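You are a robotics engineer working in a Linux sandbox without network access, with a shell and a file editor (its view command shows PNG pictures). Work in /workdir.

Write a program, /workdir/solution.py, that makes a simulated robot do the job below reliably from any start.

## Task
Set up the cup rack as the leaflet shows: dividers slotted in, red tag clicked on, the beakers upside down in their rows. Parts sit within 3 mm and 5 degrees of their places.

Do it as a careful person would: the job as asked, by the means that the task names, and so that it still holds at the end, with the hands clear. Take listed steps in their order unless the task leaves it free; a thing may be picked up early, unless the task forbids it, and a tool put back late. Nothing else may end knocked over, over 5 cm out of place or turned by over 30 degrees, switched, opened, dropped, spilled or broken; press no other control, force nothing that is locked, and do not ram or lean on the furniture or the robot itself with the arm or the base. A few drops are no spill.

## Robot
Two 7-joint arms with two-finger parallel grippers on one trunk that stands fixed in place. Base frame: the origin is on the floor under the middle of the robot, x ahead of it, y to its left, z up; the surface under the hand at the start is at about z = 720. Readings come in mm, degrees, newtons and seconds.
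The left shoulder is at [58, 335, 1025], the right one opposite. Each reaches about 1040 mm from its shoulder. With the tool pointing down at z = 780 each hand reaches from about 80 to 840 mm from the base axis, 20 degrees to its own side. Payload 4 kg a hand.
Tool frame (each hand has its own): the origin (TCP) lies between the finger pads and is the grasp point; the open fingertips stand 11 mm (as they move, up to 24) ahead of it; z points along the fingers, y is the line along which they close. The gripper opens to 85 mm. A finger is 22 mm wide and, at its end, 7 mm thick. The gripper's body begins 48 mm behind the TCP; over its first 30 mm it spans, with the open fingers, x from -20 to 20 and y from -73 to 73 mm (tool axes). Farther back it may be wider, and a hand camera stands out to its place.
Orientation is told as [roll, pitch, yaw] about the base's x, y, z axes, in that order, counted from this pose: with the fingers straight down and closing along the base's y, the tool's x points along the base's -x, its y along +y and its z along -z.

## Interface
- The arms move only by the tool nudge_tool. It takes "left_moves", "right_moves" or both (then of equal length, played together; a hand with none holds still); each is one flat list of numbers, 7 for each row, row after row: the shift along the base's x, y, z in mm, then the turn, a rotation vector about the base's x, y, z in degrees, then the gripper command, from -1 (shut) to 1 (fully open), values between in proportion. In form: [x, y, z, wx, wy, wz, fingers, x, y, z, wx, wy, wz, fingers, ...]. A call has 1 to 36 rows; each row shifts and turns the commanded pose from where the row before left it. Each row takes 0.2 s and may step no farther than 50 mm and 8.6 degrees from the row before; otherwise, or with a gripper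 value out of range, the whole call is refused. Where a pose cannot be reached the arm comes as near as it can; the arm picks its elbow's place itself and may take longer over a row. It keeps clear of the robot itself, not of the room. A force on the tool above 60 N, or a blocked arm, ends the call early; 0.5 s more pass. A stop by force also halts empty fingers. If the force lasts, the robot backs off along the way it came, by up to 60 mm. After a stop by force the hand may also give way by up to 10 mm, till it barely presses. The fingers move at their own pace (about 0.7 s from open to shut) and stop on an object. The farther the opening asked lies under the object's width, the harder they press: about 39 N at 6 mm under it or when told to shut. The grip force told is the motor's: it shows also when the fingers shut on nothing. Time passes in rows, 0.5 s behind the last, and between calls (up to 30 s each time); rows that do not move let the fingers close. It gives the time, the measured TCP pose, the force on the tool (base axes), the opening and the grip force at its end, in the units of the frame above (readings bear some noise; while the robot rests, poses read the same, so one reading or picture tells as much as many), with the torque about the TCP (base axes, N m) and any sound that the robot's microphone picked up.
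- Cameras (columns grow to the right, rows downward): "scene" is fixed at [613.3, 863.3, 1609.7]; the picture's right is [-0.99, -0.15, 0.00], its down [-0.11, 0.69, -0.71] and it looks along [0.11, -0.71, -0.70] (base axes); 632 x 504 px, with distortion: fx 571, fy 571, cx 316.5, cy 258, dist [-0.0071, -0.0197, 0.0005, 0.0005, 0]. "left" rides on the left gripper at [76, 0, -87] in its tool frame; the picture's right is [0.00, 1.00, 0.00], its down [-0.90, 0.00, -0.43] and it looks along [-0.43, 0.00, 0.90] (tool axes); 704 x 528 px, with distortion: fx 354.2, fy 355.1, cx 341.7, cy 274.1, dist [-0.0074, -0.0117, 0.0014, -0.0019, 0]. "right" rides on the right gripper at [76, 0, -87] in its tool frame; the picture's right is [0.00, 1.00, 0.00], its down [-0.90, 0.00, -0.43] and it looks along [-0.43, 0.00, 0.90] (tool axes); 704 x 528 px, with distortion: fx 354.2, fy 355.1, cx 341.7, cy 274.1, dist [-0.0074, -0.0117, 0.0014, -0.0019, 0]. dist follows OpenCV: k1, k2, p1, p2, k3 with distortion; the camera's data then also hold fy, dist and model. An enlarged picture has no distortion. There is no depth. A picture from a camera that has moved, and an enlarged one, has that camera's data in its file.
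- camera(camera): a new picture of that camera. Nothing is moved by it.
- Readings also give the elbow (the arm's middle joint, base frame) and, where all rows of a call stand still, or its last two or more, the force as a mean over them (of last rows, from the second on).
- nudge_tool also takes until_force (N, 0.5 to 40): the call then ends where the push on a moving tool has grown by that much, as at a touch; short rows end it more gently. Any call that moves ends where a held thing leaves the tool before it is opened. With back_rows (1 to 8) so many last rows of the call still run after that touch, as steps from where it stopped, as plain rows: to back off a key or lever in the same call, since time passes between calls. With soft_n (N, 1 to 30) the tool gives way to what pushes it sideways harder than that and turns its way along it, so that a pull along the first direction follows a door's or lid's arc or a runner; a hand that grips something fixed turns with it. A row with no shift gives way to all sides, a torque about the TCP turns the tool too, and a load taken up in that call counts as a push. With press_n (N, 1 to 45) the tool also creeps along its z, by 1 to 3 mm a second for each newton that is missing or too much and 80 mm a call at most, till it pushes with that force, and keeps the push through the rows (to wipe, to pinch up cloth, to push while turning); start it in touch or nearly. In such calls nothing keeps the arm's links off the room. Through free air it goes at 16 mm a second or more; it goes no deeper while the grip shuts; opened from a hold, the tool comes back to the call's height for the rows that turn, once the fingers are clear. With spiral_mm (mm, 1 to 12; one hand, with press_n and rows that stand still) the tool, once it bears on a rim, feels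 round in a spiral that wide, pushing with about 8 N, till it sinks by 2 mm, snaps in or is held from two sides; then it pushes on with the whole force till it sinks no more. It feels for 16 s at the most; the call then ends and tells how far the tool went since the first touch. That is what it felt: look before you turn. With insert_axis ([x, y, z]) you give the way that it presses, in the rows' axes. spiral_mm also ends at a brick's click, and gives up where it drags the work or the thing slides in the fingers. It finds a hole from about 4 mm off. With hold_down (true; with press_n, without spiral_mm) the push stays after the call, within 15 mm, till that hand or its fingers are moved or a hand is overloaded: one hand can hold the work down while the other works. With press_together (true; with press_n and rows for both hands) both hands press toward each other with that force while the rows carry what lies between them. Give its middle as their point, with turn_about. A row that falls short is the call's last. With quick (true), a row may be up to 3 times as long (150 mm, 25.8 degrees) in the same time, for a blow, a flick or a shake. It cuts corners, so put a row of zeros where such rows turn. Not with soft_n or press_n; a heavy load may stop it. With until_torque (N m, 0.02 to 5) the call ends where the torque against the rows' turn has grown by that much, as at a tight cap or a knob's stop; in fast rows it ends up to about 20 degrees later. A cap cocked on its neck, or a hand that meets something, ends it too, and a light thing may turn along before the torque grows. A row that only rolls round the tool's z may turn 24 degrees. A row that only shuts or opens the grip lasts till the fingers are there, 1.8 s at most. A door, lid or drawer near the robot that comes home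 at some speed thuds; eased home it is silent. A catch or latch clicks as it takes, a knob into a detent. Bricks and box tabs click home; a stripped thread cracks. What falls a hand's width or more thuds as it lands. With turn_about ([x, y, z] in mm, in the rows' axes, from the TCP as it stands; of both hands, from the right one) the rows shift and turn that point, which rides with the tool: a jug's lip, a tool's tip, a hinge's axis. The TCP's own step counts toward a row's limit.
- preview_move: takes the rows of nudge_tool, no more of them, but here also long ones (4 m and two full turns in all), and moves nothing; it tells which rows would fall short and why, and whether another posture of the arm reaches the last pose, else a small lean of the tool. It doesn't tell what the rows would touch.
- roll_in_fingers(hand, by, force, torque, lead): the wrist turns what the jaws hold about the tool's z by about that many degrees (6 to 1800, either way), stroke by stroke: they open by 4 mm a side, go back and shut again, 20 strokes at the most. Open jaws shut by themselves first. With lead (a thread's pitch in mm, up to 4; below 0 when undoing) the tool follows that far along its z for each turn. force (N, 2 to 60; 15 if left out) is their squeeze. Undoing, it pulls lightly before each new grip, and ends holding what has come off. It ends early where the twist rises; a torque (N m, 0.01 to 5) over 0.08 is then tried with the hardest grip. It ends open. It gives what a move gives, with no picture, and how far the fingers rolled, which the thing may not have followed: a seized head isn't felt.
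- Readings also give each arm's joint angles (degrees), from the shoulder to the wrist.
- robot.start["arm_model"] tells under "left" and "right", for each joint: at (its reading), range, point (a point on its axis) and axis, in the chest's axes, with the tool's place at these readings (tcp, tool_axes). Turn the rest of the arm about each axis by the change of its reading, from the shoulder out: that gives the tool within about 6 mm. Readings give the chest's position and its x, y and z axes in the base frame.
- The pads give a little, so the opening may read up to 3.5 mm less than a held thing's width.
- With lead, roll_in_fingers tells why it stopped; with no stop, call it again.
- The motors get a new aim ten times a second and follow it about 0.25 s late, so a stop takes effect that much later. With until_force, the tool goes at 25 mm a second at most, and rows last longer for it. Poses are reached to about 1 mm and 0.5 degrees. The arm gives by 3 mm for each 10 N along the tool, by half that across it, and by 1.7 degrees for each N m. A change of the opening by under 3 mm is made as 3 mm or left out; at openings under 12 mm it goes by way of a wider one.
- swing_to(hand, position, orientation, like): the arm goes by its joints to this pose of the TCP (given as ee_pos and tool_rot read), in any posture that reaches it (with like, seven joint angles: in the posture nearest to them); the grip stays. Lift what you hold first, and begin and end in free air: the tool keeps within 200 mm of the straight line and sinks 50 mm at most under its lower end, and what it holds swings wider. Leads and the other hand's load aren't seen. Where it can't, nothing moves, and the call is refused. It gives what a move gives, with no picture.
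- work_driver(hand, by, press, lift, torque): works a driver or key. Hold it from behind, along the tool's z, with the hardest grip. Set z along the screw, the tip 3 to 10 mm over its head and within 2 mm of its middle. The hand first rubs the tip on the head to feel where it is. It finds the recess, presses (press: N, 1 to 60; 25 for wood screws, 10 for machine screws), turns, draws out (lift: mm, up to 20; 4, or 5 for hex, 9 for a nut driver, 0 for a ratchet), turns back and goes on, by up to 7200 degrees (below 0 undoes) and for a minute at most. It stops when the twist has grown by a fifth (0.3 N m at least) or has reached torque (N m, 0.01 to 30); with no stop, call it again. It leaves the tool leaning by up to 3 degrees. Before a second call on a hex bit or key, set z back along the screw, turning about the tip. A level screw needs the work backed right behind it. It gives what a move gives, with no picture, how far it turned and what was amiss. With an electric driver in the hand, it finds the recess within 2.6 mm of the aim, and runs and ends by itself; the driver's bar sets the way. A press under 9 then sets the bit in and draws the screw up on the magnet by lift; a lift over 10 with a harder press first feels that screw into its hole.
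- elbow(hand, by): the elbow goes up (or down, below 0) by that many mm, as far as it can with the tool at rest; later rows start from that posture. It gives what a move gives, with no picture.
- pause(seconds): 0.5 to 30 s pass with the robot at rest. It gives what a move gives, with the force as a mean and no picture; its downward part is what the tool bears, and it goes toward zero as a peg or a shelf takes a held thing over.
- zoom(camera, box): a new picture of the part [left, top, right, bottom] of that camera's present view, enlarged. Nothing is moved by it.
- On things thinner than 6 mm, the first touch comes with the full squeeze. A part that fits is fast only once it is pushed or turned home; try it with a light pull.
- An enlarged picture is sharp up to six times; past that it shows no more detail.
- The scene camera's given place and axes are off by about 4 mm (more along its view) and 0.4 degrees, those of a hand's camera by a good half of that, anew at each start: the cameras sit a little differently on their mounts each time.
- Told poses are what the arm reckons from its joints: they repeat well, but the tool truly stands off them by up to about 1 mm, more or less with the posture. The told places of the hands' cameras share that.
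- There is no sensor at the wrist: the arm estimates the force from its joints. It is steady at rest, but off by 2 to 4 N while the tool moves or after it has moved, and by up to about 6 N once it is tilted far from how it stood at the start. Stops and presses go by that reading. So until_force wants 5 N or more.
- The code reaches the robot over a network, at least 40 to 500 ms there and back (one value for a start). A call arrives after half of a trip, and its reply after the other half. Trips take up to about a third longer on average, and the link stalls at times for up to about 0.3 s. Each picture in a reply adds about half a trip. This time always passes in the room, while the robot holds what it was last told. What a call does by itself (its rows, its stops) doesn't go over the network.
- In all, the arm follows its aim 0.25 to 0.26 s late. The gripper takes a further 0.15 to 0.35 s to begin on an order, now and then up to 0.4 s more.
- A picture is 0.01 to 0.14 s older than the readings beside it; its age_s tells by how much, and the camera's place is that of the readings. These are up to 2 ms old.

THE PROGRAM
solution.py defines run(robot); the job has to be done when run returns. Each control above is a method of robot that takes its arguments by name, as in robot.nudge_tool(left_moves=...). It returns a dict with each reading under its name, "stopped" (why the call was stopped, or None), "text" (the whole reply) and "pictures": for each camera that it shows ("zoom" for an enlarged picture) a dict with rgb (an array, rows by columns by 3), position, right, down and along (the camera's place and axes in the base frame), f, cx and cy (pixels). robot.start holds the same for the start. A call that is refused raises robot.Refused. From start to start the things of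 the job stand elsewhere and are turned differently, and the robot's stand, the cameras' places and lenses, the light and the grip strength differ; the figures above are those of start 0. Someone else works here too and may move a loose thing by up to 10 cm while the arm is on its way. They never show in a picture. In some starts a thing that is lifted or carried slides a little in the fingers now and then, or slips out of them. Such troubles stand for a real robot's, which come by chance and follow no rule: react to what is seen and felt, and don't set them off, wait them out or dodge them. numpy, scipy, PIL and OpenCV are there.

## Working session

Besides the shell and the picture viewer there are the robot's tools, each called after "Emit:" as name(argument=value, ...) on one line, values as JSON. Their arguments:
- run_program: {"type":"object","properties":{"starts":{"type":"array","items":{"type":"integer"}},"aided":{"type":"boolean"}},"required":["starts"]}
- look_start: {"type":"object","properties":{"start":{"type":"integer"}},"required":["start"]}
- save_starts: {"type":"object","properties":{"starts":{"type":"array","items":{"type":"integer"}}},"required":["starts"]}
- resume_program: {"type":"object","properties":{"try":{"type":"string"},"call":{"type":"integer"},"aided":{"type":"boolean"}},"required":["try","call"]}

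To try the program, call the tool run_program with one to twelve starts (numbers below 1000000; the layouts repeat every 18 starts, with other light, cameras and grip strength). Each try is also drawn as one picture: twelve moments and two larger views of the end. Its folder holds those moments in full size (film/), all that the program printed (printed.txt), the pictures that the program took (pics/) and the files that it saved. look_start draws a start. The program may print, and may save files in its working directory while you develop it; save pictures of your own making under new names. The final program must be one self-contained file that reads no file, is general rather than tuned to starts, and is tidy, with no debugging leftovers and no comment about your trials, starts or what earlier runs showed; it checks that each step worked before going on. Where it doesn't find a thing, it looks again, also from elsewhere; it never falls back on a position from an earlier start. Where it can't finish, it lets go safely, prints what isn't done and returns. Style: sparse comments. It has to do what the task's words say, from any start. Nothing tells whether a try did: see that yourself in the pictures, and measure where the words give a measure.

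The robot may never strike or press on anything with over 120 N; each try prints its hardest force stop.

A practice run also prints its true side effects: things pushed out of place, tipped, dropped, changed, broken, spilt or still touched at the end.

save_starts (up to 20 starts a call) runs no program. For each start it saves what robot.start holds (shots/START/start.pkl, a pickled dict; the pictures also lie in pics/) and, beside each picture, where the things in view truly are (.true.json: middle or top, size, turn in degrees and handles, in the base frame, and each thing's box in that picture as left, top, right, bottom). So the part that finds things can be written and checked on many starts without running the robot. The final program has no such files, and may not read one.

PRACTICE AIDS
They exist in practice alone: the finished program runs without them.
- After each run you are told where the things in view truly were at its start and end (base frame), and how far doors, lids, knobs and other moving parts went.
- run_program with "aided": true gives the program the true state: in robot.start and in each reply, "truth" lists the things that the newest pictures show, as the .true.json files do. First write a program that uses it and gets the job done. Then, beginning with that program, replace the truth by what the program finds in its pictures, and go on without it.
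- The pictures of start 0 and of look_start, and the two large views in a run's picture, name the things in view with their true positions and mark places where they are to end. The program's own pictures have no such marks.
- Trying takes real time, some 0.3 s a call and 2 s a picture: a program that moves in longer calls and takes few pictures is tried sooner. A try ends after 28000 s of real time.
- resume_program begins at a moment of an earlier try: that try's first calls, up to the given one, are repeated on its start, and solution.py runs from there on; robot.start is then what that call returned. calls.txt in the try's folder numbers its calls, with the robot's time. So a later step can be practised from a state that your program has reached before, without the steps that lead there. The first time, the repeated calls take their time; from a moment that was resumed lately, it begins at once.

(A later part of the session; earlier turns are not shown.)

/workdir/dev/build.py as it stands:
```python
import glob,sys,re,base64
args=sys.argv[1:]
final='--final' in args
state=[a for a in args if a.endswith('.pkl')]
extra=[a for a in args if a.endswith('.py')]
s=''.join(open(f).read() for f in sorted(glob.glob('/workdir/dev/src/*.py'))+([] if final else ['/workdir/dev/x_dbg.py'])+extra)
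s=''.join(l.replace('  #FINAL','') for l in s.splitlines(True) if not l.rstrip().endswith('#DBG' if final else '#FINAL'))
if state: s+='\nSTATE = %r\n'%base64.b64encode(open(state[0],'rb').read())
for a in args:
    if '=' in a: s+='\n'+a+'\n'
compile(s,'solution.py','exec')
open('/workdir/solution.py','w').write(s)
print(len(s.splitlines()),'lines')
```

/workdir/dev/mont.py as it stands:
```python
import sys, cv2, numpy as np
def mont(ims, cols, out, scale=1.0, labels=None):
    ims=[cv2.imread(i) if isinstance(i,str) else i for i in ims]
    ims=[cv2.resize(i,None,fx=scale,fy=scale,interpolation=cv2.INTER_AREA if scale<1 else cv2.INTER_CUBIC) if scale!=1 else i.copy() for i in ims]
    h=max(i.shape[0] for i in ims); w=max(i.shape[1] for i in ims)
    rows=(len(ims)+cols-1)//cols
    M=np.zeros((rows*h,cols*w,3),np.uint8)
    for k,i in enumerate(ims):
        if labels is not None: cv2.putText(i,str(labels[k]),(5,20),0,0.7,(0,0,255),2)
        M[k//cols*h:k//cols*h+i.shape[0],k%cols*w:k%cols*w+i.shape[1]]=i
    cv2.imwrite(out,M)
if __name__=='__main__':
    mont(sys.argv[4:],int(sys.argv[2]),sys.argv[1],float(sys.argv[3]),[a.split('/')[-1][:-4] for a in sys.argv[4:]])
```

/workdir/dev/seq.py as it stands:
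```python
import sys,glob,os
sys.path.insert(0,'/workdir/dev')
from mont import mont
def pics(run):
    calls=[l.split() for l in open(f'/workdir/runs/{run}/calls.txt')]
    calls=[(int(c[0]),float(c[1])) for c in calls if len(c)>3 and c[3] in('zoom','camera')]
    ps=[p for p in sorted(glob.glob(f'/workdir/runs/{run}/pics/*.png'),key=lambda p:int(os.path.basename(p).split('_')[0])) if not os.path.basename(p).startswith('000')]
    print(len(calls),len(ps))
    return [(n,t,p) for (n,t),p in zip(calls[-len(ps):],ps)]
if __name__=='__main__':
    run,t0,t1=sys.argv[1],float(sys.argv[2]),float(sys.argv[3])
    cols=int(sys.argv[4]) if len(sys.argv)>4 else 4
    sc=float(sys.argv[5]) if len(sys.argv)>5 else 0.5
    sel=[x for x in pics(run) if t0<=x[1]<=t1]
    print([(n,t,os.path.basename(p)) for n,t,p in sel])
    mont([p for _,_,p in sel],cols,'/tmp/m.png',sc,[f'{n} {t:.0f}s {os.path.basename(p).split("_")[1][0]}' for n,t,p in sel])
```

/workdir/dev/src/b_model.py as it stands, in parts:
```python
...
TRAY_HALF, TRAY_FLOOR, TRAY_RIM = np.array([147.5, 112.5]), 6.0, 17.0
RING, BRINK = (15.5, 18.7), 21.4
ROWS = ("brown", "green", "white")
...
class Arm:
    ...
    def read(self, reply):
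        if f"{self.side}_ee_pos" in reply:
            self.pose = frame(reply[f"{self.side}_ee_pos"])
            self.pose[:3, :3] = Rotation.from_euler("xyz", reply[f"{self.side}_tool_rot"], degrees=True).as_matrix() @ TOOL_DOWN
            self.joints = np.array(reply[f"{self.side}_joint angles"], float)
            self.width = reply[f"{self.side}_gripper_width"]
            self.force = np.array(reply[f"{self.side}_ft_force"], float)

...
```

```bash
cd /workdir && sed -i 's/RING, BRINK = (15.5, 18.7), 21.4/RING, BRINK = (15.5, 18.7), 21.6/' dev/src/b_model.py && python3 dev/build.py --final && cp solution.py dev/solution_final_052.py && cp -r dev/src dev/src_052 && grep -n "DBG\|log(\|checkpoint\|pickle\|open(\|truth\|show(\|TODO" solution.py; awk '{ if (length($0)>140) c++ } END {print c, "lines >140"}' solution.py; head -40 solution.py; tail -22 solution.py; python3 - <<'EOF'
import ast,builtins
src=open('/workdir/solution.py').read(); t=ast.parse(src)
names={n.id for n in ast.walk(t) if isinstance(n,ast.Name) and isinstance(n.ctx,ast.Load)}
attrs={n.attr for n in ast.walk(t) if isinstance(n,ast.Attribute)}
defs={n.name for n in ast.walk(t) if isinstance(n,(ast.FunctionDef,ast.ClassDef))}
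stores={n.id for n in ast.walk(t) if isinstance(n,ast.Name) and isinstance(n.ctx,ast.Store)}|{a.arg for n in ast.walk(t) if isinstance(n,ast.arguments) for a in n.args+n.kwonlyargs+[x for x in (n.vararg,n.kwarg) if x]}|{(a.asname or a.name) for n in ast.walk(t) if isinstance(n,(ast.Import,ast.ImportFrom)) for a in n.names}|{n.name for n in ast.walk(t) if isinstance(n,ast.ExceptHandler)}
print('undefined',names-defs-stores-set(dir(builtins)))
print('unused defs',defs-names-attrs)
print('unused names',{s for s in stores if s}-names)
EOF
```

```text
2425 lines
488:    "log": lambda r, g, b: 60 * np.log((r + g + b) / 3 + 12),
862:                found.append((abs(np.log(share)), self.points[labels == label].mean(0)))
949:    return np.log(seam + 0.1) * (abs(unit(eye)[1]) > 0.35) + 6 * max(0.0, 0.8 - slot / lips) * visible
8 lines >140
"""Sets up the cup rack as its leaflet shows: dividers, red tag, then the beakers row by row.

Poses are 4x4 matrices in the base frame; lengths are in mm and angles in degrees.
"""
import functools
import itertools
from dataclasses import dataclass, replace

import cv2
import numpy as np
from scipy import ndimage
from scipy.spatial import ConvexHull
from scipy.spatial.transform import Rotation

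TABLE = 720.0
SIDES = ("left", "right")
X, Y, Z = np.eye(3)


# ---------------------------------------------------------------- geometry

def frame(place=(0, 0, 0), turn=(0, 0, 0)):
    pose = np.eye(4)
    pose[:3, :3] = cv2.Rodrigues(np.radians(np.asarray(turn, float)))[0]
    pose[:3, 3] = place
    return pose


def apply(pose, points):
    return np.asarray(points, float) @ pose[:3, :3].T + pose[:3, 3]


def local(pose, points):
    return (np.asarray(points, float) - pose[:3, 3]) @ pose[:3, :3]


def inverse(pose):
    return np.linalg.inv(pose)


            for seat in beakers:
                self.complete(seat)

    def withdraw(self):
        self.clear_hands()
        for arm in self.arms:
            self.rest(arm)


def run(robot):
    job = Job(robot)
    try:
        job.take_stock()
        job.assemble()
    except Exception as trouble:
        print(f"stopped: {trouble}")
    try:
        job.withdraw()
    except Trouble as trouble:
        print(f"the hands may not be clear: {trouble}")
    undone = [seat.name for seat in job.world.seats if not seat.filled]
    print("not done: " + ", ".join(undone) if undone else "the rack is set up")
undefined set()
unused defs set()
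unused names {'origin', '_', 'taper', 'posture', 'filled', 'about', 'STEP'}
```

Emit:
run_program(starts=[1000,1001,1002,1003,1004])

```text
start 1000: the program ran to its end; ended at 993 s after 303 calls; force stops 0; side effects: none; picture: runs/052_start1000/film.png
truly, at the start (base frame, mm): cup rack middle [717.0, -116.0, 747.0], turned -90.0 degrees; long divider middle [731.0, 269.0, 747.0], turned 179.0 degrees; long divider middle [731.0, 231.0, 747.0], turned 179.0 degrees; short divider middle [766.0, 190.0, 747.0], turned 179.0 degrees; short divider middle [766.0, 150.0, 747.0], turned 179.0 degrees; short divider middle [765.0, 110.0, 747.0], turned 179.0 degrees; espresso beaker middle [617.0, -406.0, 763.0], turned 0.0 degrees; espresso beaker middle [617.0, -332.0, 763.0], turned 0.0 degrees; espresso beaker middle [763.0, -480.0, 763.0], turned 0.0 degrees; espresso beaker middle [617.0, -480.0, 763.0], turned 0.0 degrees; espresso beaker middle [836.0, -406.0, 763.0], turned 0.0 degrees; espresso beaker middle [836.0, -332.0, 763.0], turned 0.0 degrees; espresso beaker middle [763.0, -406.0, 763.0], turned 0.0 degrees; espresso beaker middle [763.0, -332.0, 763.0], turned 0.0 degrees; espresso beaker middle [690.0, -406.0, 763.0], turned 0.0 degrees; espresso beaker middle [690.0, -332.0, 763.0], turned 0.0 degrees
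truly, at the end (base frame, mm): cup rack middle [718.0, -116.0, 747.0], turned -90.0 degrees; long divider middle [739.0, 244.0, 738.0], turned 179.0 degrees; long divider middle [761.0, -117.0, 749.0], turned -90.0 degrees; short divider middle [766.0, 191.0, 747.0], turned 179.0 degrees; short divider middle [766.0, 151.0, 747.0], turned 179.0 degrees; short divider middle [765.0, 111.0, 747.0], turned 179.0 degrees; espresso beaker middle [617.0, -406.0, 763.0], turned 0.0 degrees; espresso beaker middle [617.0, -332.0, 763.0], turned 0.0 degrees; espresso beaker middle [763.0, -480.0, 763.0], turned 0.0 degrees; espresso beaker middle [617.0, -480.0, 763.0], turned 0.0 degrees; espresso beaker middle [836.0, -406.0, 763.0], turned 0.0 degrees; espresso beaker middle [836.0, -332.0, 763.0], turned 0.0 degrees; espresso beaker middle [763.0, -406.0, 763.0], turned 0.0 degrees; espresso beaker middle [763.0, -332.0, 763.0], turned 0.0 degrees; espresso beaker middle [690.0, -406.0, 763.0], turned 0.0 degrees; espresso beaker middle [690.0, -332.0, 763.0], turned 0.0 degrees
front long divider: the left hand did not arrive (stopped in row 4 (left hand): the held thing left the tool; the commanded pose is now the measured one)
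front long divider: the fingers did not close on it
front long divider: the fingers did not close on it
front long divider: the fingers did not close on it
front long divider: the fingers did not close on it
front long divider: the fingers did not close on it
front long divider: the fingers did not close on it
front long divider: the fingers did not close on it
front long divider: the fingers did not close on it
front long divider: the fingers did not close on it
front long divider: the fingers did not close on it
front long divider: the fingers did not close on it
front long divider: the fingers did not close on it
front long divider: the fingers did not close on it
stopped: the front long divider could not be put in
not done: front long divider, right short divider, middle short divider, left short divider, red tag, brown beaker 1, brown beaker 2, brown beaker 3, brown beaker 4, green beaker 1, green beaker 2, green beaker 3, green beaker 4, white beaker 1, white beaker 2, white beaker 3, white beaker 4

start 1001: the program ran to its end; ended at 789 s after 414 calls; force stops 0; side effects: none; picture: runs/052_start1001/film.png
truly, at the start (base frame, mm): cup rack middle [717.0, -116.0, 747.0], turned -90.0 degrees; long divider middle [727.0, 256.0, 747.0], turned 180.0 degrees; long divider middle [727.0, 218.0, 747.0], turned 180.0 degrees; short divider middle [763.0, 178.0, 747.0], turned 180.0 degrees; short divider middle [763.0, 138.0, 747.0], turned 180.0 degrees; short divider middle [763.0, 98.0, 747.0], turned 180.0 degrees; espresso beaker middle [617.0, -406.0, 763.0], turned 0.0 degrees; espresso beaker middle [617.0, -332.0, 763.0], turned 0.0 degrees; espresso beaker middle [763.0, -480.0, 763.0], turned 0.0 degrees; espresso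 beaker middle [617.0, -480.0, 763.0], turned 0.0 degrees; espresso beaker middle [836.0, -406.0, 763.0], turned 0.0 degrees; espresso beaker middle [836.0, -332.0, 763.0], turned 0.0 degrees; espresso beaker middle [763.0, -406.0, 763.0], turned 0.0 degrees; espresso beaker middle [763.0, -332.0, 763.0], turned 0.0 degrees; espresso beaker middle [690.0, -406.0, 763.0], turned 0.0 degrees; espresso beaker middle [690.0, -332.0, 763.0], turned 0.0 degrees
truly, at the end (base frame, mm): cup rack middle [716.0, -116.0, 747.0], turned -90.0 degrees; long divider middle [689.0, -117.0, 749.0], turned 90.0 degrees; long divider middle [758.0, -117.0, 749.0], turned -90.0 degrees; short divider middle [724.0, -48.0, 749.0], turned -180.0 degrees; short divider middle [723.0, -117.0, 749.0], turned -180.0 degrees; short divider middle [724.0, -185.0, 749.0], turned -180.0 degrees; espresso beaker middle [655.0, -151.0, 765.0], turned 45.0 degrees; espresso beaker middle [655.0, -13.0, 765.0], turned 31.0 degrees; espresso beaker middle [654.0, -82.0, 765.0], turned 45.0 degrees; espresso beaker middle [655.0, -220.0, 765.0], turned 0.0 degrees; espresso beaker middle [724.0, -219.0, 765.0], turned 15.0 degrees; espresso beaker middle [725.0, -151.0, 765.0], turned 15.0 degrees; espresso beaker middle [724.0, -82.0, 765.0], turned 31.0 degrees; espresso beaker middle [725.0, -14.0, 765.0], turned 30.0 degrees; espresso beaker middle [792.0, -149.0, 765.0], turned 30.0 degrees; espresso beaker middle [793.0, -82.0, 765.0], turned 30.0 degrees
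red tag: the fingers did not close on it
the rack is set up

start 1002: the program ran to its end; ended at 719 s after 382 calls; force stops 0; side effects: none; picture: runs/052_start1002/film.png
truly, at the start (base frame, mm): 
truly, at the end (base frame, mm): cup rack middle [716.0, -16.0, 747.0], turned -90.0 degrees; long divider middle [689.0, -15.0, 749.0], turned 90.0 degrees; long divider middle [758.0, -16.0, 749.0], turned 90.0 degrees; short divider middle [724.0, 54.0, 749.0], turned 180.0 degrees; short divider middle [724.0, -16.0, 749.0], turned 180.0 degrees; short divider middle [724.0, -85.0, 749.0], turned 180.0 degrees; espresso beaker middle [655.0, -50.0, 765.0], turned 29.0 degrees; espresso beaker middle [655.0, 20.0, 765.0], turned 29.0 degrees; espresso beaker middle [656.0, 88.0, 765.0], turned 28.0 degrees; espresso beaker middle [655.0, -119.0, 765.0], turned 28.0 degrees; espresso beaker middle [725.0, 89.0, 765.0], turned 43.0 degrees; espresso beaker middle [724.0, 20.0, 765.0], turned 13.0 degrees; espresso beaker middle [724.0, -120.0, 765.0], turned 59.0 degrees; espresso beaker middle [723.0, -49.0, 765.0], turned 28.0 degrees; espresso beaker middle [794.0, 18.0, 765.0], turned 44.0 degrees; espresso beaker middle [794.0, -50.0, 765.0], turned 13.0 degrees
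the rack is set up

start 1003: the program ran to its end; ended at 713 s after 404 calls; force stops 0; side effects: none; picture: runs/052_start1003/film.png
truly, at the start (base frame, mm): 
truly, at the end (base frame, mm): cup rack middle [676.0, -2.0, 747.0], turned -89.0 degrees; long divider middle [650.0, -2.0, 749.0], turned 91.0 degrees; long divider middle [719.0, -1.0, 749.0], turned 91.0 degrees; short divider middle [682.0, 68.0, 749.0], turned -179.0 degrees; short divider middle [684.0, -2.0, 749.0], turned -179.0 degrees; short divider middle [685.0, -71.0, 749.0], turned -179.0 degrees; espresso beaker middle [616.0, -37.0, 765.0], turned 38.0 degrees; espresso beaker middle [615.0, 33.0, 765.0], turned 38.0 degrees; espresso beaker middle [614.0, 101.0, 765.0], turned 38.0 degrees; espresso beaker middle [618.0, -106.0, 765.0], turned 52.0 degrees; espresso beaker middle [687.0, -104.0, 765.0], turned 68.0 degrees; espresso beaker middle [684.0, -36.0, 765.0], turned 38.0 degrees; espresso beaker middle [681.0, 102.0, 765.0], turned 34.0 degrees; espresso beaker middle [683.0, 32.0, 765.0], turned 39.0 degrees; espresso beaker middle [752.0, 35.0, 765.0], turned 38.0 degrees; espresso beaker middle [751.0, 104.0, 765.0], turned 54.0 degrees
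the rack is set up

start 1004: the program ran to its end; ended at 919 s after 468 calls; force stops 0; side effects: none; picture: runs/052_start1004/film.png
truly, at the start (base frame, mm): cup rack middle [713.0, -55.0, 747.0], turned -91.0 degrees; long divider middle [727.0, 306.0, 747.0], turned 180.0 degrees; long divider middle [727.0, 268.0, 747.0], turned 180.0 degrees; short divider middle [763.0, 228.0, 747.0], turned 180.0 degrees; short divider middle [763.0, 188.0, 747.0], turned 180.0 degrees; short divider middle [763.0, 148.0, 747.0], turned 180.0 degrees; espresso beaker middle [617.0, -356.0, 763.0], turned 0.0 degrees; espresso beaker middle [617.0, -282.0, 763.0], turned 0.0 degrees; espresso beaker middle [763.0, -430.0, 763.0], turned 0.0 degrees; espresso beaker middle [617.0, -430.0, 763.0], turned 0.0 degrees; espresso beaker middle [836.0, -356.0, 763.0], turned 0.0 degrees; espresso beaker middle [836.0, -282.0, 763.0], turned 0.0 degrees; espresso beaker middle [763.0, -356.0, 763.0], turned 0.0 degrees; espresso beaker middle [763.0, -282.0, 763.0], turned 0.0 degrees; espresso beaker middle [690.0, -356.0, 763.0], turned 0.0 degrees; espresso beaker middle [690.0, -282.0, 763.0], turned 0.0 degrees
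truly, at the end (base frame, mm): cup rack middle [712.0, -54.0, 747.0], turned -91.0 degrees; long divider middle [686.0, -54.0, 749.0], turned 89.0 degrees; long divider middle [756.0, -55.0, 749.0], turned 89.0 degrees; short divider middle [721.0, 15.0, 749.0], turned 179.0 degrees; short divider middle [721.0, -55.0, 749.0], turned 179.0 degrees; short divider middle [721.0, -123.0, 749.0], turned 180.0 degrees; espresso beaker middle [652.0, -86.0, 765.0], turned 29.0 degrees; espresso beaker middle [654.0, 50.0, 765.0], turned 29.0 degrees; espresso beaker middle [650.0, -155.0, 765.0], turned 44.0 degrees; espresso beaker middle [720.0, -157.0, 765.0], turned 59.0 degrees; espresso beaker middle [720.0, -87.0, 765.0], turned 29.0 degrees; espresso beaker middle [789.0, -158.0, 765.0], turned 14.0 degrees; espresso beaker middle [791.0, -89.0, 765.0], turned 44.0 degrees; espresso beaker middle [790.0, -20.0, 765.0], turned 26.0 degrees; colour tag middle [603.0, -153.0, 769.0], turned 89.0 degrees; draining tray middle [727.0, -356.0, 727.0], turned -90.0 degrees
brown beaker 3: the right hand did not arrive (stopped in row 1 (right hand): the held thing left the tool; the commanded pose is now the measured one)
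the rack is set up
```

```bash
cd /workdir; sed -n 25,120p runs/052_start1000/calls.txt | cut -c1-170; python3 dev/seq.py 052_start1000 60 260 4 0.5
```

```text
25 66.2 s nudge_tool
26 67.5 s nudge_tool
27 68.9 s nudge_tool
28 70.8 s nudge_tool
29 72.4 s nudge_tool
30 73.7 s nudge_tool
31 74.1 s camera
32 76.7 s zoom
33 85.9 s nudge_tool
34 92.7 s nudge_tool
35 93.1 s camera
36 94.6 s nudge_tool
37 96.8 s nudge_tool
38 98.5 s nudge_tool
39 100.0 s nudge_tool
40 102.3 s nudge_tool
41 103.5 s nudge_tool
42 105.1 s nudge_tool
43 106.8 s nudge_tool
44 108.3 s nudge_tool
45 109.5 s nudge_tool
46 113.4 s nudge_tool
47 113.8 s camera
48 118.9 s nudge_tool
49 119.3 s camera
50 125.0 s nudge_tool
51 125.4 s zoom
52 131.6 s nudge_tool
53 132.0 s zoom
54 139.3 s nudge_tool
55 139.7 s zoom
56 154.2 s nudge_tool
57 158.5 s nudge_tool
58 158.9 s camera
59 160.9 s nudge_tool
60 163.2 s nudge_tool
61 164.9 s nudge_tool
62 166.4 s nudge_tool
63 168.3 s nudge_tool
64 171.6 s nudge_tool
65 172.0 s camera
66 177.7 s nudge_tool
67 178.1 s camera
68 184.2 s nudge_tool
69 184.6 s zoom
70 190.2 s nudge_tool
71 190.7 s zoom
72 198.2 s nudge_tool
73 198.6 s zoom
74 214.1 s nudge_tool
75 218.4 s nudge_tool
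76 219.6 s nudge_tool
77 222.5 s nudge_tool
78 224.4 s nudge_tool
79 224.8 s camera
80 226.4 s nudge_tool
81 228.7 s nudge_tool
82 230.8 s nudge_tool
83 233.1 s nudge_tool
84 235.1 s nudge_tool
85 238.5 s nudge_tool
86 239.0 s camera
87 243.3 s nudge_tool
88 243.7 s camera
89 250.7 s nudge_tool
90 251.1 s zoom
91 257.5 s nudge_tool
92 257.9 s zoom
93 265.0 s nudge_tool
94 265.4 s zoom
95 280.8 s nudge_tool
96 284.8 s nudge_tool
97 286.0 s nudge_tool
98 289.2 s nudge_tool
99 290.5 s nudge_tool
100 291.0 s camera
101 292.7 s nudge_tool
102 295.0 s nudge_tool
103 296.5 s nudge_tool
104 298.8 s nudge_tool
105 300.7 s nudge_tool
106 304.0 s nudge_tool
107 304.4 s camera
108 308.8 s nudge_tool
109 309.2 s camera
110 315.6 s nudge_tool
111 316.0 s zoom
112 322.2 s nudge_tool
113 322.6 s zoom
114 330.2 s nudge_tool
115 332.0 s nudge_tool
116 332.4 s zoom
117 346.7 s nudge_tool
118 352.0 s nudge_tool
119 353.2 s nudge_tool
120 355.3 s nudge_tool
90 90
[(31, 74.1, '041_right.png'), (32, 76.7, '042_zoom.png'), (35, 93.1, '047_left.png'), (47, 113.8, '062_right.png'), (49, 119.3, '064_left.png'), (51, 125.4, '067_zoom.png'), (53, 132.0, '070_zoom.png'), (55, 139.7, '073_zoom.png'), (58, 158.9, '077_left.png'), (65, 172.0, '085_right.png'), (67, 178.1, '088_left.png'), (69, 184.6, '091_zoom.png'), (71, 190.7, '093_zoom.png'), (73, 198.6, '096_zoom.png'), (79, 224.8, '103_left.png'), (86, 239.0, '112_right.png'), (88, 243.7, '114_left.png'), (90, 251.1, '116_zoom.png'), (92, 257.9, '119_zoom.png')]
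```

View /tmp/m.png

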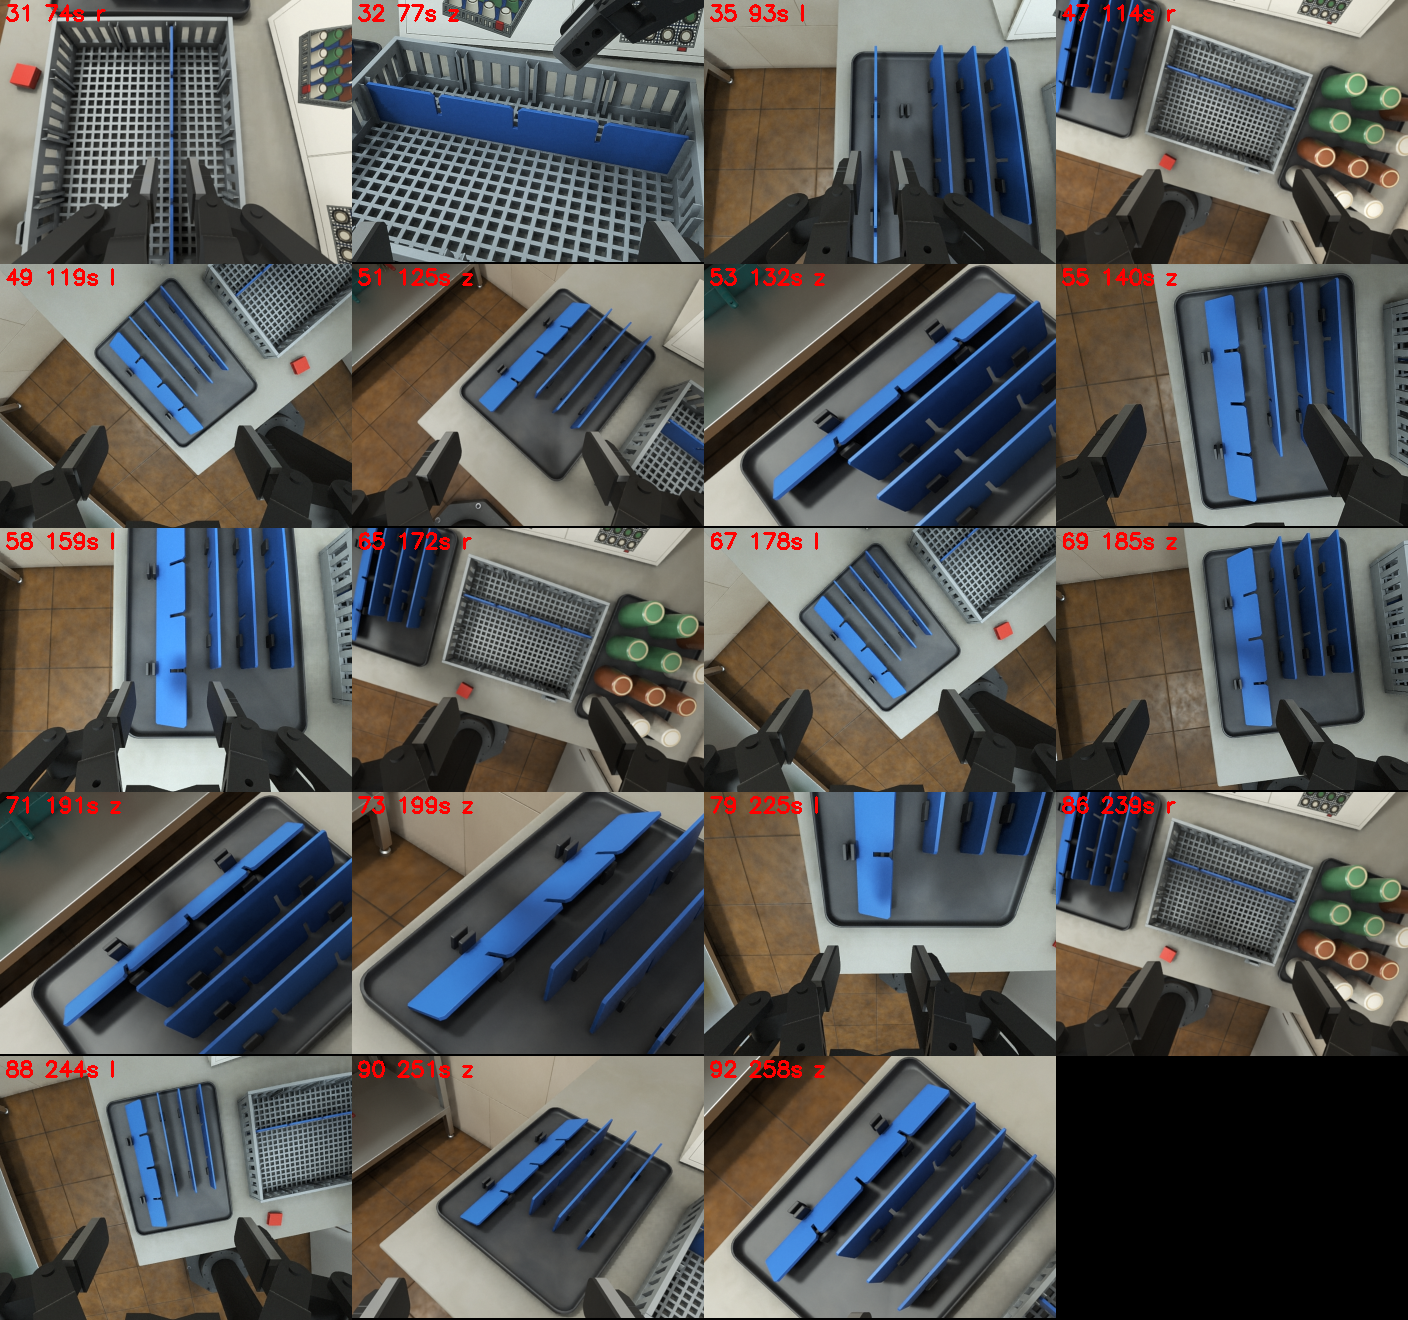

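```bash
cd /workdir && cat dev/src/h_grasp.py
```

```text
# ---------------------------------------------------------------- grips

# Room left under a carried part for sliding and swinging in the fingers.
SAG = 17.0


@dataclass(eq=False)
class Hold:
    """The tool's pose in a part's frame, the part's width there, and how much wider the fingers come."""
    pose: np.ndarray
    width: float
    cost: float
    spare: float = 11.0

    @property
    def opening(self):
        return max(20.0, self.width + self.spare)

    @property
    def squeeze(self):
        return max(0.0, self.width - 10)


def pinch(tip, towards, tilt, width):
    """The tool's pose with the middle of its fingertips at `tip` when it is open by this width."""
    return tool_pose(tip, towards, tilt) @ frame(-fingertip(width) * Z)


def holds(kind):
    """The holds with which a part can be put into its seat."""
    if kind in ROWS:
        # The fingertips stay above the dividers, or above the rack's rim.
        choices = grid(range(0, 360, 15), (12, 22, 32), (29, 25.5))
        choices[:, 2] -= 11 * np.sin(np.radians(choices[:, 1]))
        return [Hold(pinch((37 - depth) * Z, towards, tilt, 47.5), 47.5, tilt / 30 + (27 - depth) / 2.5) for towards, tilt, depth in choices]
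    if kind in DIVIDERS:
        choices = grid((1, -1), (15, 25, 35, 45, 53), (0, PITCH / 2, PITCH) if kind == "long" else (0, PITCH), (22, 14, 9))
        # The fingertips stay above the clips on the tray.
        choices[:, 3] = np.minimum(choices[:, 3], 25 - 11 * np.sin(np.radians(choices[:, 1])))
        return [Hold(pinch((-end * offset, 0, 21 - depth), 90 - 90 * end, tilt, 3), 3, tilt / 25 + offset ** 2 / 2000 + (22 - depth) / 5)
                for end, tilt, offset, depth in choices]
    found = []
    for side, tilt in grid((1, -1), (28, 35, 42, 50)):
        tip = (0, 11 * np.cos(np.radians(tilt)) - 7, 11 * np.sin(np.radians(tilt)) - 4.5)
        found.append(Hold(frame(turn=-90 * X) @ pinch(tip, 90 * side, side * tilt, 30), 30, abs(tilt - 42) / 10, 9))
    return found


def passing_holds(kind):
    """Holds for a hand that only keeps a part while the other takes it anew, the most useful sort first."""
    if kind in DIVIDERS:
        return [[replace(hold, pose=FLIP @ hold.pose) for hold in holds(kind)], holds(kind)]

    def sides(*levels):
        return [Hold(frame(level * Z, towards * Z) @ frame(turn=90 * Y) @ pinch(-12 * Z, 0, 0, 52), 52 - 2 * TAPER * level, 0.0)
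                for level, towards in grid(levels, range(0, 360, 15))]

    # The hands can't well point straight at each other.
    bottoms = [Hold(pinch(17 * Z, towards, 32, 47.5), 47.5, 0.0) for towards in range(0, 360, 15)]
    mouths = [Hold(FLIP @ pinch(20 * Z, towards, 32, 56), 56, 0.0) for towards in range(0, 360, 15)]
    return [mouths, sides(-12, -2), bottoms, sides(19)]


def tightness(pose, opening, solids):
    gap = hand_gap(pose, opening, solids)
    return np.inf if gap < 1.2 else 4 / gap


def alone(pose, hold, neighbours):
    """Whether the fingers shut without catching a neighbour."""
    return all(hand_gap(pose, width, neighbours) > 0.8 for width in (hold.width, (hold.width + hold.opening) / 2))


def backed(tool, by):
    """The tool drawn back along its pads, as nearly upwards as they allow."""
    _, y, z = tool[:3, :3].T
    return frame(by * unit(Z - y[2] * y - abs(y[2]) * z)) @ tool


def closings(part):
    """Lines in a part's frame along which fingers that come from above can close on it."""
    up = part.pose[2, :3]
    if part.kind in ROWS and abs(up[2]) > 0.87:
        lines = list(ring(12)[:6])
    elif part.kind in ROWS:
        lines = [apply(frame(turn=roll * Z), unit(np.cross(Z, up))) for roll in (0, -18, 18, -35, 35)]
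    elif part.kind in DIVIDERS:
        level = unit(np.cross(X, up))
        lines = [Y, Z] + [level] * bool(0.8 < abs(level[2]) < 0.995)
    else:
        lines = [X, Y, Z]
    return [line for line in lines if abs(line @ up) < 0.85]


def any_holds(part, solids, neighbours, depths=(3, 6, 10, 14, 20), tilts=range(-45, 46, 15)):
    """Holds for a part that lies anyhow: the best place for each direction of the tool and depth of its grip."""
    body, up, solids = part.solid(np.eye(4)), part.pose[2, :3], solids + [part.solid()]
    skin, middle = body.skin(2), -12 * Z * (part.kind in ROWS)
    for line in closings(part):
        flanks = [skin[body.distance(skin + 3 * k * line) > 2.9] for k in (-1, 1)]
        for y, tilt in itertools.product((line, -line), tilts):
            z, axes = unit(up @ y * y - up), frame(middle)
            axes[:3, :3] = np.c_[np.cross(y, z), y, z] @ frame(turn=tilt * Y)[:3, :3]
            sides = [local(axes, flank) for flank in flanks]
            span = np.vstack(sides)[:, 0]
            for depth in depths:
                options = []
                for slide in np.linspace(span.min() + 4, span.max() - 4, 7):
                    pads = [side[abs(side[:, 0] - slide) < 9] for side in sides]
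                    if not all(map(len, pads)):
                        continue
                    tip = max(pad[:, 2].min() for pad in pads) + depth
                    held = np.vstack([pad[pad[:, 2] < tip] for pad in pads])
                    width = np.ptp(held[:, 1])
                    pose = axes @ frame((slide, held[:, 1].min() + width / 2, tip - fingertip(width)))
                    cost = abs(tilt) / 25 + 2 * abs(line @ up) * (part.kind in ROWS) + 6 / depth
                    cost += (held.mean(0)[[0, 2]] ** 2).sum() / (6 * part.half.max() + 200)
                    for hold in (Hold(pose, width, cost, 13), Hold(pose, width, cost + 0.5, 6)):
                        tool = part.pose @ pose
                        tight = tightness(tool, hold.opening, solids)
                        if tight < np.inf and tightness(backed(tool, 20), hold.opening, solids) < np.inf and alone(tool, hold, neighbours):
                            options.append((hold.cost + tight, hold))
                            break
                if options:
                    yield min(options, key=lambda option: option[0])[1]


def alike(kind):
    """Turns after which a part looks the same."""
    return [frame(turn=angle * Z) for angle in range(0, 360, 15 if kind in ROWS else 180)]


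def between(a, b, share=0.5, long_way=False):
    shift, turn = step_between(a, b)
    if long_way:
        turn = turn - 360 * unit(turn)
    return placed_at(frame(turn=share * turn) @ a, a[:3, 3] + share * shift)


def overhang(part, hold):
    """How far the part may hang below the fingers."""
    return np.linalg.norm(corners(part.kind) - hold.pose[:3, 3], axis=1).max() - 20 if part.stray else 2 * part.half[2]


def aloft(arm, part, pose, hold):
    """The tool's pose when it holds the part high enough over `pose` to cross the rack's rim."""
    tool = raised(pose @ hold.pose, TABLE + RACK_RIM + SAG + 6 - (pose[2, 3] - part.half[2]))
    return clear_of(arm, tool, 0) if part.kind == "tag" else tool


def delivery(arm, part, goal, hold):
    """The tool's poses well over the goal and at it."""
    return [raised(aloft(arm, part, goal, hold), 25), goal @ hold.pose]


def almost_there(part, goal):
    return part.kind in ROWS and not part.stray and np.linalg.norm(part.place - goal[:3, 3]) < 8


def doorway(world, part, goal):
    """Where a beaker crosses the rack's wall, so that it goes on over the empty cells of its row."""
    (x, _, _), (_, y, _) = local(world.rack, [part.place, goal[:3, 3]])
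    return apply(world.rack, (np.clip(x, -RACK_HALF[0], RACK_HALF[0]), y, 0))


def hold_costs(world, part):
    """A function that tells what it costs an arm to have the part at a pose in a hold."""
    solids, known = world.solids(part), {}

    def cost_at(arm, pose, hold):
        tool = pose @ hold.pose
        facing = unit(tool[:2, 0]) @ unit(tool[:2, 3] - arm.shoulder[:2]) if part.kind in ROWS and pose[2, 2] > 0.99 else 1.0
        if facing < 0.6 or not in_reach(arm, [tool, raised(tool, 50)]):
            return np.inf
        key = tool.round(2).tobytes()
        if key not in known:
            known[key] = tightness(tool, hold.opening, solids) if not part.stray or alone(tool, hold, world.parts(part)) else np.inf
        return known[key] + 3 * (1 - facing)

    return cost_at


def transfers(world, arms, part, goals, choices):
    """Ways that bring the part to one of the goals: over it, at it, aloft, halfway, over the goal, at the goal."""
    cost_at, ways, spans = hold_costs(world, part), [], [np.linalg.norm(part.place - arm.shoulder) for arm in arms]
    for (arm, span), hold in itertools.product(zip(arms, spans), choices):
        grasp = part.pose @ hold.pose
        cost = hold.cost + cost_at(arm, part.pose, hold) + (span - min(spans)) / 60
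        cost += 3 * sum(np.dot(apart(grasp, failed), (1, 0.5)) < 9 for failed in world.tried)
        for extra, goal in goals if cost < np.inf else []:
            total = cost + extra + cost_at(arm, goal, hold)
            if total == np.inf:
                continue
            up, over = aloft(arm, part, part.pose, hold), aloft(arm, part, goal, hold)
            if part.stray:
                up, halfway = (clear_of(arm, pose @ hold.pose, overhang(part, hold)) for pose in (part.pose, goal))
                routes = [(up, halfway, up if goal is part.pose else over)]
            elif almost_there(part, goal):
                routes = [(raised(grasp, 7), raised(grasp, 7), raised(goal @ hold.pose, 7))]
            else:
                aside = (doorway(world, part, goal) - (part.place + goal[:3, 3]) / 2) * [1, 1, 0] * (part.kind in ROWS)
                halfways = [frame(aside) @ between(up, over, long_way=long) for long in (False, True)[:1 + (apart(up, over)[1] > 120)]]
                routes = [(up, lifted(halfway) if part.kind == "tag" else halfway, over) for halfway in halfways]
            start = clear_of(arm, backed(grasp, 40), 0)
            ways += [Way(arm, [start, grasp, *route, goal @ hold.pose], total, (part, goal, hold)) for route in routes]
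    return ways


def sweep(points, poses):
    """Where points of the tool's frame pass on straight runs between the poses."""
    return np.vstack([apply(between(a, b, t), points) for a, b in zip(poses, poses[1:]) for t in np.linspace(0, 1, 20)])


def held_skin(part, hold):
    return apply(inverse(hold.pose), part.solid(np.eye(4)).skin(7))


def headroom(world, part, hold, poses):
    """How much higher than these poses the part has to be carried to pass everything."""
    solids = world.solids(part)
    swept = np.vstack([sweep(held_skin(part, hold), poses) - SAG * Z, sweep(hand_skin(round(hold.width))[::5], poses)])
    swept = swept[swept[:, 2] < HIGH]
    return next((rise for rise in (0, 10, 20) if not len(swept) or clearance(swept + rise * Z, solids).min() > 5.5), 30)


def takings(world, giver, taker, part, goals):
    """Holds with their costs, the most useful sort first: those with which the taker can put the part in."""
    cost_at, choices = hold_costs(world, replace(part, stray=False)), holds(part.kind)
    options, best = [], {}
    for hold in choices:
        paths = [(hold.cost + cost_at(taker, goal, hold), hold, delivery(taker, part, goal, hold)) for goal in goals]
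        options += sorted((p for p in paths if p[0] < np.inf and in_reach(taker, p[2])), key=lambda p: p[0])[:2]
    for (cost, hold, _), effort in zip(options, ease(world, taker, giver, [p[2] for p in options]) if options else []):
        best[hold] = min(cost + effort, best.get(hold, np.inf))
    yield [(cost, hold) for hold, cost in best.items() if cost < np.inf]
    for sort in passing_holds(part.kind):
        yield [(hold.cost, hold) for hold in sort]


def meeting(world, giver, taker, part, hold, goals, rng):
    """The pose in the air at which a part is best handed over, the taker's hold, and the pose from which it looks."""
    giving = hand_solids(hold.pose, hold.opening)
    places = [between(world.rack, frame((450, 0, TABLE)), share)[:3, 3] for share in (0.25, 0.6, 1.0)]
    # A hand's camera would see a divider edge on if it came straight.
    asides = [frame(turn=angle * X) @ frame(-130 * Z) for angle in ((-30, 30) if part.kind in DIVIDERS else [0])]
    for choices in takings(world, giver, taker, part, goals):
        options = []
        for cost, taking in choices:
            hand = apply(taking.pose, hand_skin(round(taking.opening + 12)))
            if clearance(np.vstack([hand, hand - 30 * taking.pose[:3, 2]])[::3], giving).min() < 9:
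                continue
            cost += max(0.0, np.degrees(np.arccos(np.clip(taking.pose[:3, 2] @ hold.pose[:3, 2], -1, 1))) - 130) / 3
            across = unit(taking.pose[:3, 2] - hold.pose[:3, 2])
            ahead = unit(taking.pose[:3, 2] + hold.pose[:3, 2] + 0.05 * np.cross(across, hold.pose[:3, 0] + hold.pose[:3, 1]))
            for place, pitch, yaw in itertools.product(places, range(0, 91, 30), (-30, 0, 30)):
                wanted = frame(turn=(yaw + heading(place)) * Z) @ frame(turn=-pitch * Y)
                pose = frame(place)
                pose[:3, :3] = Rotation.align_vectors([wanted[:3, 1] * np.sign(giver.shoulder[1]), -wanted[:3, 2]], [across, ahead])[0].as_matrix()
                pose = lifted(pose @ hold.pose, giver.hanging) @ inverse(hold.pose)
                for aside in asides:
                    path = [pose @ taking.pose @ aside, pose @ taking.pose]
                    if in_reach(giver, [pose @ hold.pose]) and in_reach(taker, path):
                        options.append((cost + abs(pitch - 30) / 60 + abs(yaw) / 60, pose, taking, path))
        options = sorted(options, key=lambda option: option[0] + 2.5 * rng.random())[:250]
        if options:
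            costs, poses, _, paths = zip(*options)
            retreats = [[pose @ hold.pose, pose @ hold.pose @ frame(-110 * Z)] for pose in poses]
            costs = costs + ease(world, giver, taker, retreats) + ease(world, taker, giver, paths)
            if costs.min() < np.inf:
                _, pose, taking, path = options[costs.argmin()]
                return pose, taking, path[0]
    raise Trouble("it can't be handed over")


def slides(world, part):
    """For each direction, the shift along the ground after which a part can well be gripped."""
    solids, core = world.solids(part), replace(part.solid(), half=np.maximum(part.half - 4, 0.01)).skin(5)
    room = min(clearance(core, solids).min(), 1) - 1.2
    for way in ring(8) @ frame(turn=heading(part.pose[:3, part.half.argmax()]) * Z)[:3, :3].T:
        shifts = []
        for far in range(20, 181, 20):
            moved = replace(part, pose=frame(far * way) @ part.pose)
            swept = np.vstack([core + (far - back) * way for back in range(0, 20, 4)])
            if len(shifts) == 2 or world.afield(moved.place) > max(35, world.afield(part.place)) or clearance(swept, solids).min() < room:
                break
            if any(tightness(moved.pose @ h.pose, h.opening + 8, solids) < 2.5 for h in any_holds(moved, solids, world.parts(part), (3, 10), [0])):
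                shifts.append(far * way)
        yield from shifts[-1:]


def drags(world, arms, part):
    """Ways that draw a part into the open by its top, with the fingers shut."""
    solids, skin, ways = world.solids(part), part.solid().skin(4), []
    for shift in slides(world, part):
        # Drawn towards the robot it stays clear of what stands behind.
        effort = (1.5 * np.linalg.norm(shift) + shift @ unit(part.place * [1, 1, 0])) / 40
        for ahead, towards, tilt in itertools.product((0, 0.4), range(0, 360, 45), (0, 20)):
            spot = part.place + ahead * np.ptp(skin @ unit(shift)) / 2 * unit(shift)
            near = skin[np.linalg.norm((skin - spot)[:, :2], axis=1) < 10]
            touch = pinch((*spot[:2], near[:, 2].max(initial=TABLE) + 11 * np.sin(np.radians(tilt))), towards, tilt, 0)
            cost = max(tightness(frame(share * shift) @ touch, 0, solids) for share in (0, 0.5, 1)) + tilt / 20 - ahead
            if len(near) and cost < np.inf:
                ways += [Way(arm, [clear_of(arm, raised(touch, 40), 0), touch, frame(shift) @ touch], cost + effort) for arm in arms]
    return ways
```

```bash
cd /workdir && ls runs/052_start1000 runs/052_start1000/film; python3 dev/build.py 'UNTIL="right short divider"'; python3 dev/seq.py 052_start1000 260 1000 8 0.25 | tail -1 | cut -c1-300
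```

```text
runs/052_start1000:
calls.txt
film
film.png
pics
printed.txt
solution.py

runs/052_start1000/film:
00_0s.png
01_33s.png
02_61s.png
03_105s.png
04_163s.png
05_238s.png
06_297s.png
07_422s.png
08_598s.png
09_785s.png
10_878s.png
11_993s.png
2558 lines
[(94, 265.4, '122_zoom.png'), (100, 291.0, '129_left.png'), (107, 304.4, '137_right.png'), (109, 309.2, '139_left.png'), (111, 316.0, '142_zoom.png'), (113, 322.6, '144_zoom.png'), (116, 332.4, '147_zoom.png'), (124, 367.4, '157_left.png'), (131, 381.7, '165_right.png'), (133, 388.5, '167_left.png')
```

View /tmp/m.png

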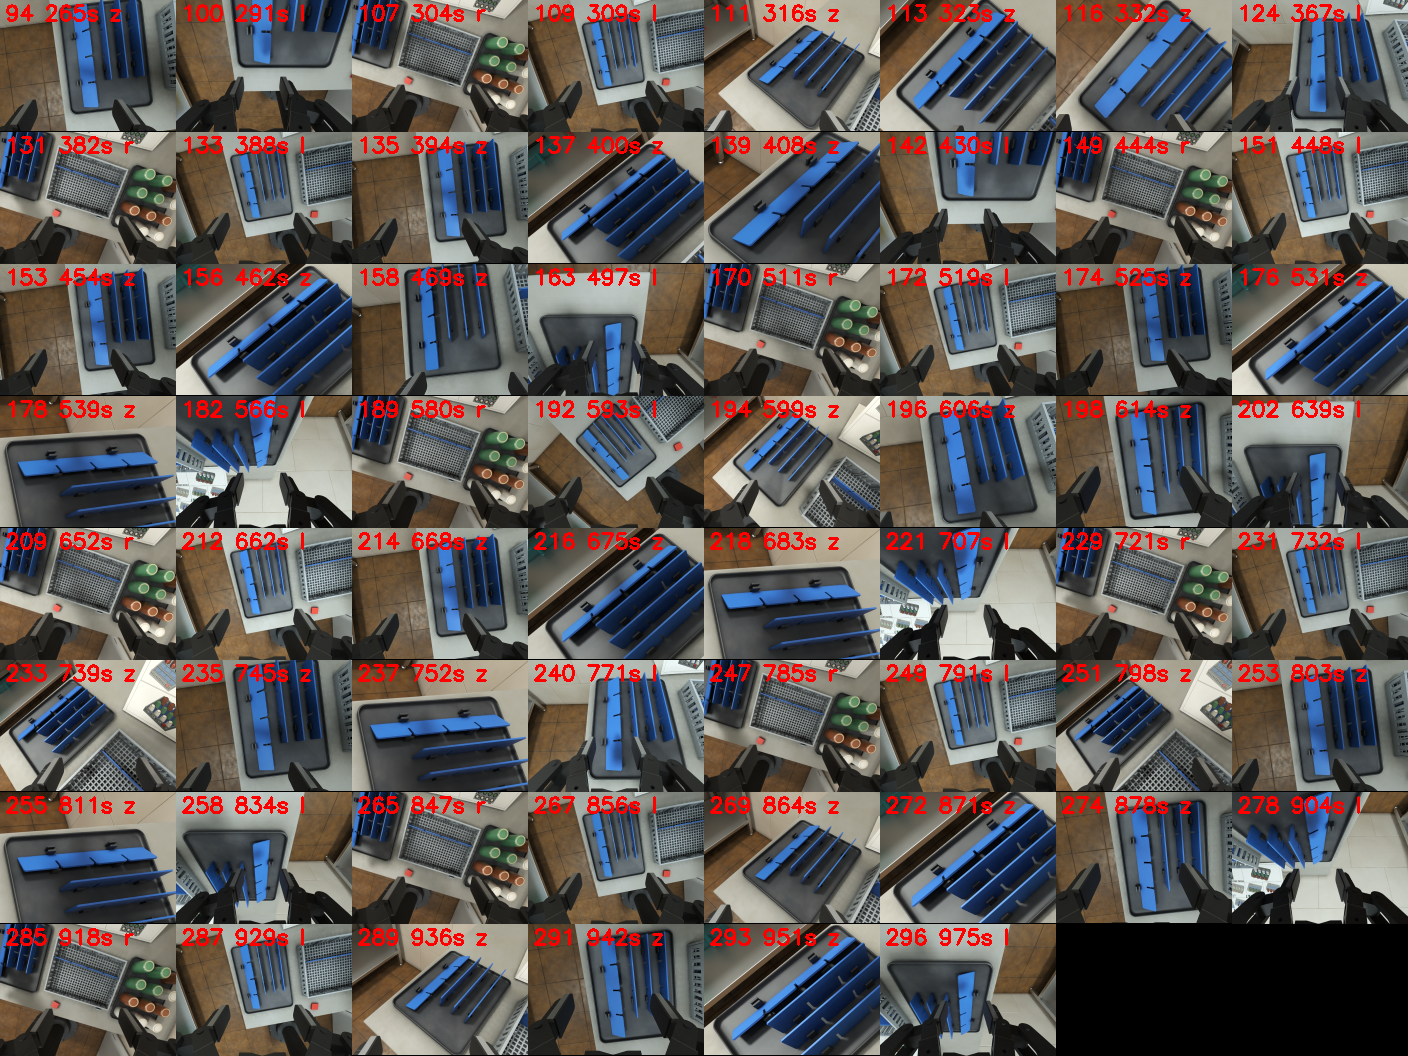

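Emit:
run_program(starts=[1000], aided=true)

```text
start 1000: the program ran to its end; ended at 212 s after 80 calls; force stops 0; side effects: none; picture: runs/053_start1000/film.png
truly, at the start (base frame, mm): cup rack middle [717.0, -116.0, 747.0], turned -90.0 degrees; long divider middle [731.0, 269.0, 747.0], turned 179.0 degrees; long divider middle [731.0, 231.0, 747.0], turned 179.0 degrees; short divider middle [766.0, 190.0, 747.0], turned 179.0 degrees; short divider middle [766.0, 150.0, 747.0], turned 179.0 degrees; short divider middle [765.0, 110.0, 747.0], turned 179.0 degrees; espresso beaker middle [617.0, -406.0, 763.0], turned 0.0 degrees; espresso beaker middle [617.0, -332.0, 763.0], turned 0.0 degrees; espresso beaker middle [763.0, -480.0, 763.0], turned 0.0 degrees; espresso beaker middle [617.0, -480.0, 763.0], turned 0.0 degrees; espresso beaker middle [836.0, -406.0, 763.0], turned 0.0 degrees; espresso beaker middle [836.0, -332.0, 763.0], turned 0.0 degrees; espresso beaker middle [763.0, -406.0, 763.0], turned 0.0 degrees; espresso beaker middle [763.0, -332.0, 763.0], turned 0.0 degrees; espresso beaker middle [690.0, -406.0, 763.0], turned 0.0 degrees; espresso beaker middle [690.0, -332.0, 763.0], turned 0.0 degrees
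truly, at the end (base frame, mm): cup rack middle [717.0, -116.0, 747.0], turned -90.0 degrees; long divider middle [691.0, -116.0, 749.0], turned 90.0 degrees; long divider middle [760.0, -116.0, 749.0], turned -90.0 degrees; short divider middle [766.0, 190.0, 747.0], turned 179.0 degrees; short divider middle [766.0, 150.0, 747.0], turned 179.0 degrees; short divider middle [726.0, -185.0, 749.0], turned 180.0 degrees; espresso beaker middle [617.0, -406.0, 763.0], turned 0.0 degrees; espresso beaker middle [617.0, -332.0, 763.0], turned 0.0 degrees; espresso beaker middle [763.0, -480.0, 763.0], turned 0.0 degrees; espresso beaker middle [617.0, -480.0, 763.0], turned 0.0 degrees; espresso beaker middle [836.0, -406.0, 763.0], turned 0.0 degrees; espresso beaker middle [836.0, -332.0, 763.0], turned 0.0 degrees; espresso beaker middle [763.0, -406.0, 763.0], turned 0.0 degrees; espresso beaker middle [763.0, -332.0, 763.0], turned 0.0 degrees; espresso beaker middle [690.0, -406.0, 763.0], turned 0.0 degrees; espresso beaker middle [690.0, -332.0, 763.0], turned 0.0 degrees
not done: middle short divider, left short divider, red tag, brown beaker 1, brown beaker 2, brown beaker 3, brown beaker 4, green beaker 1, green beaker 2, green beaker 3, green beaker 4, white beaker 1, white beaker 2, white beaker 3, white beaker 4
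```

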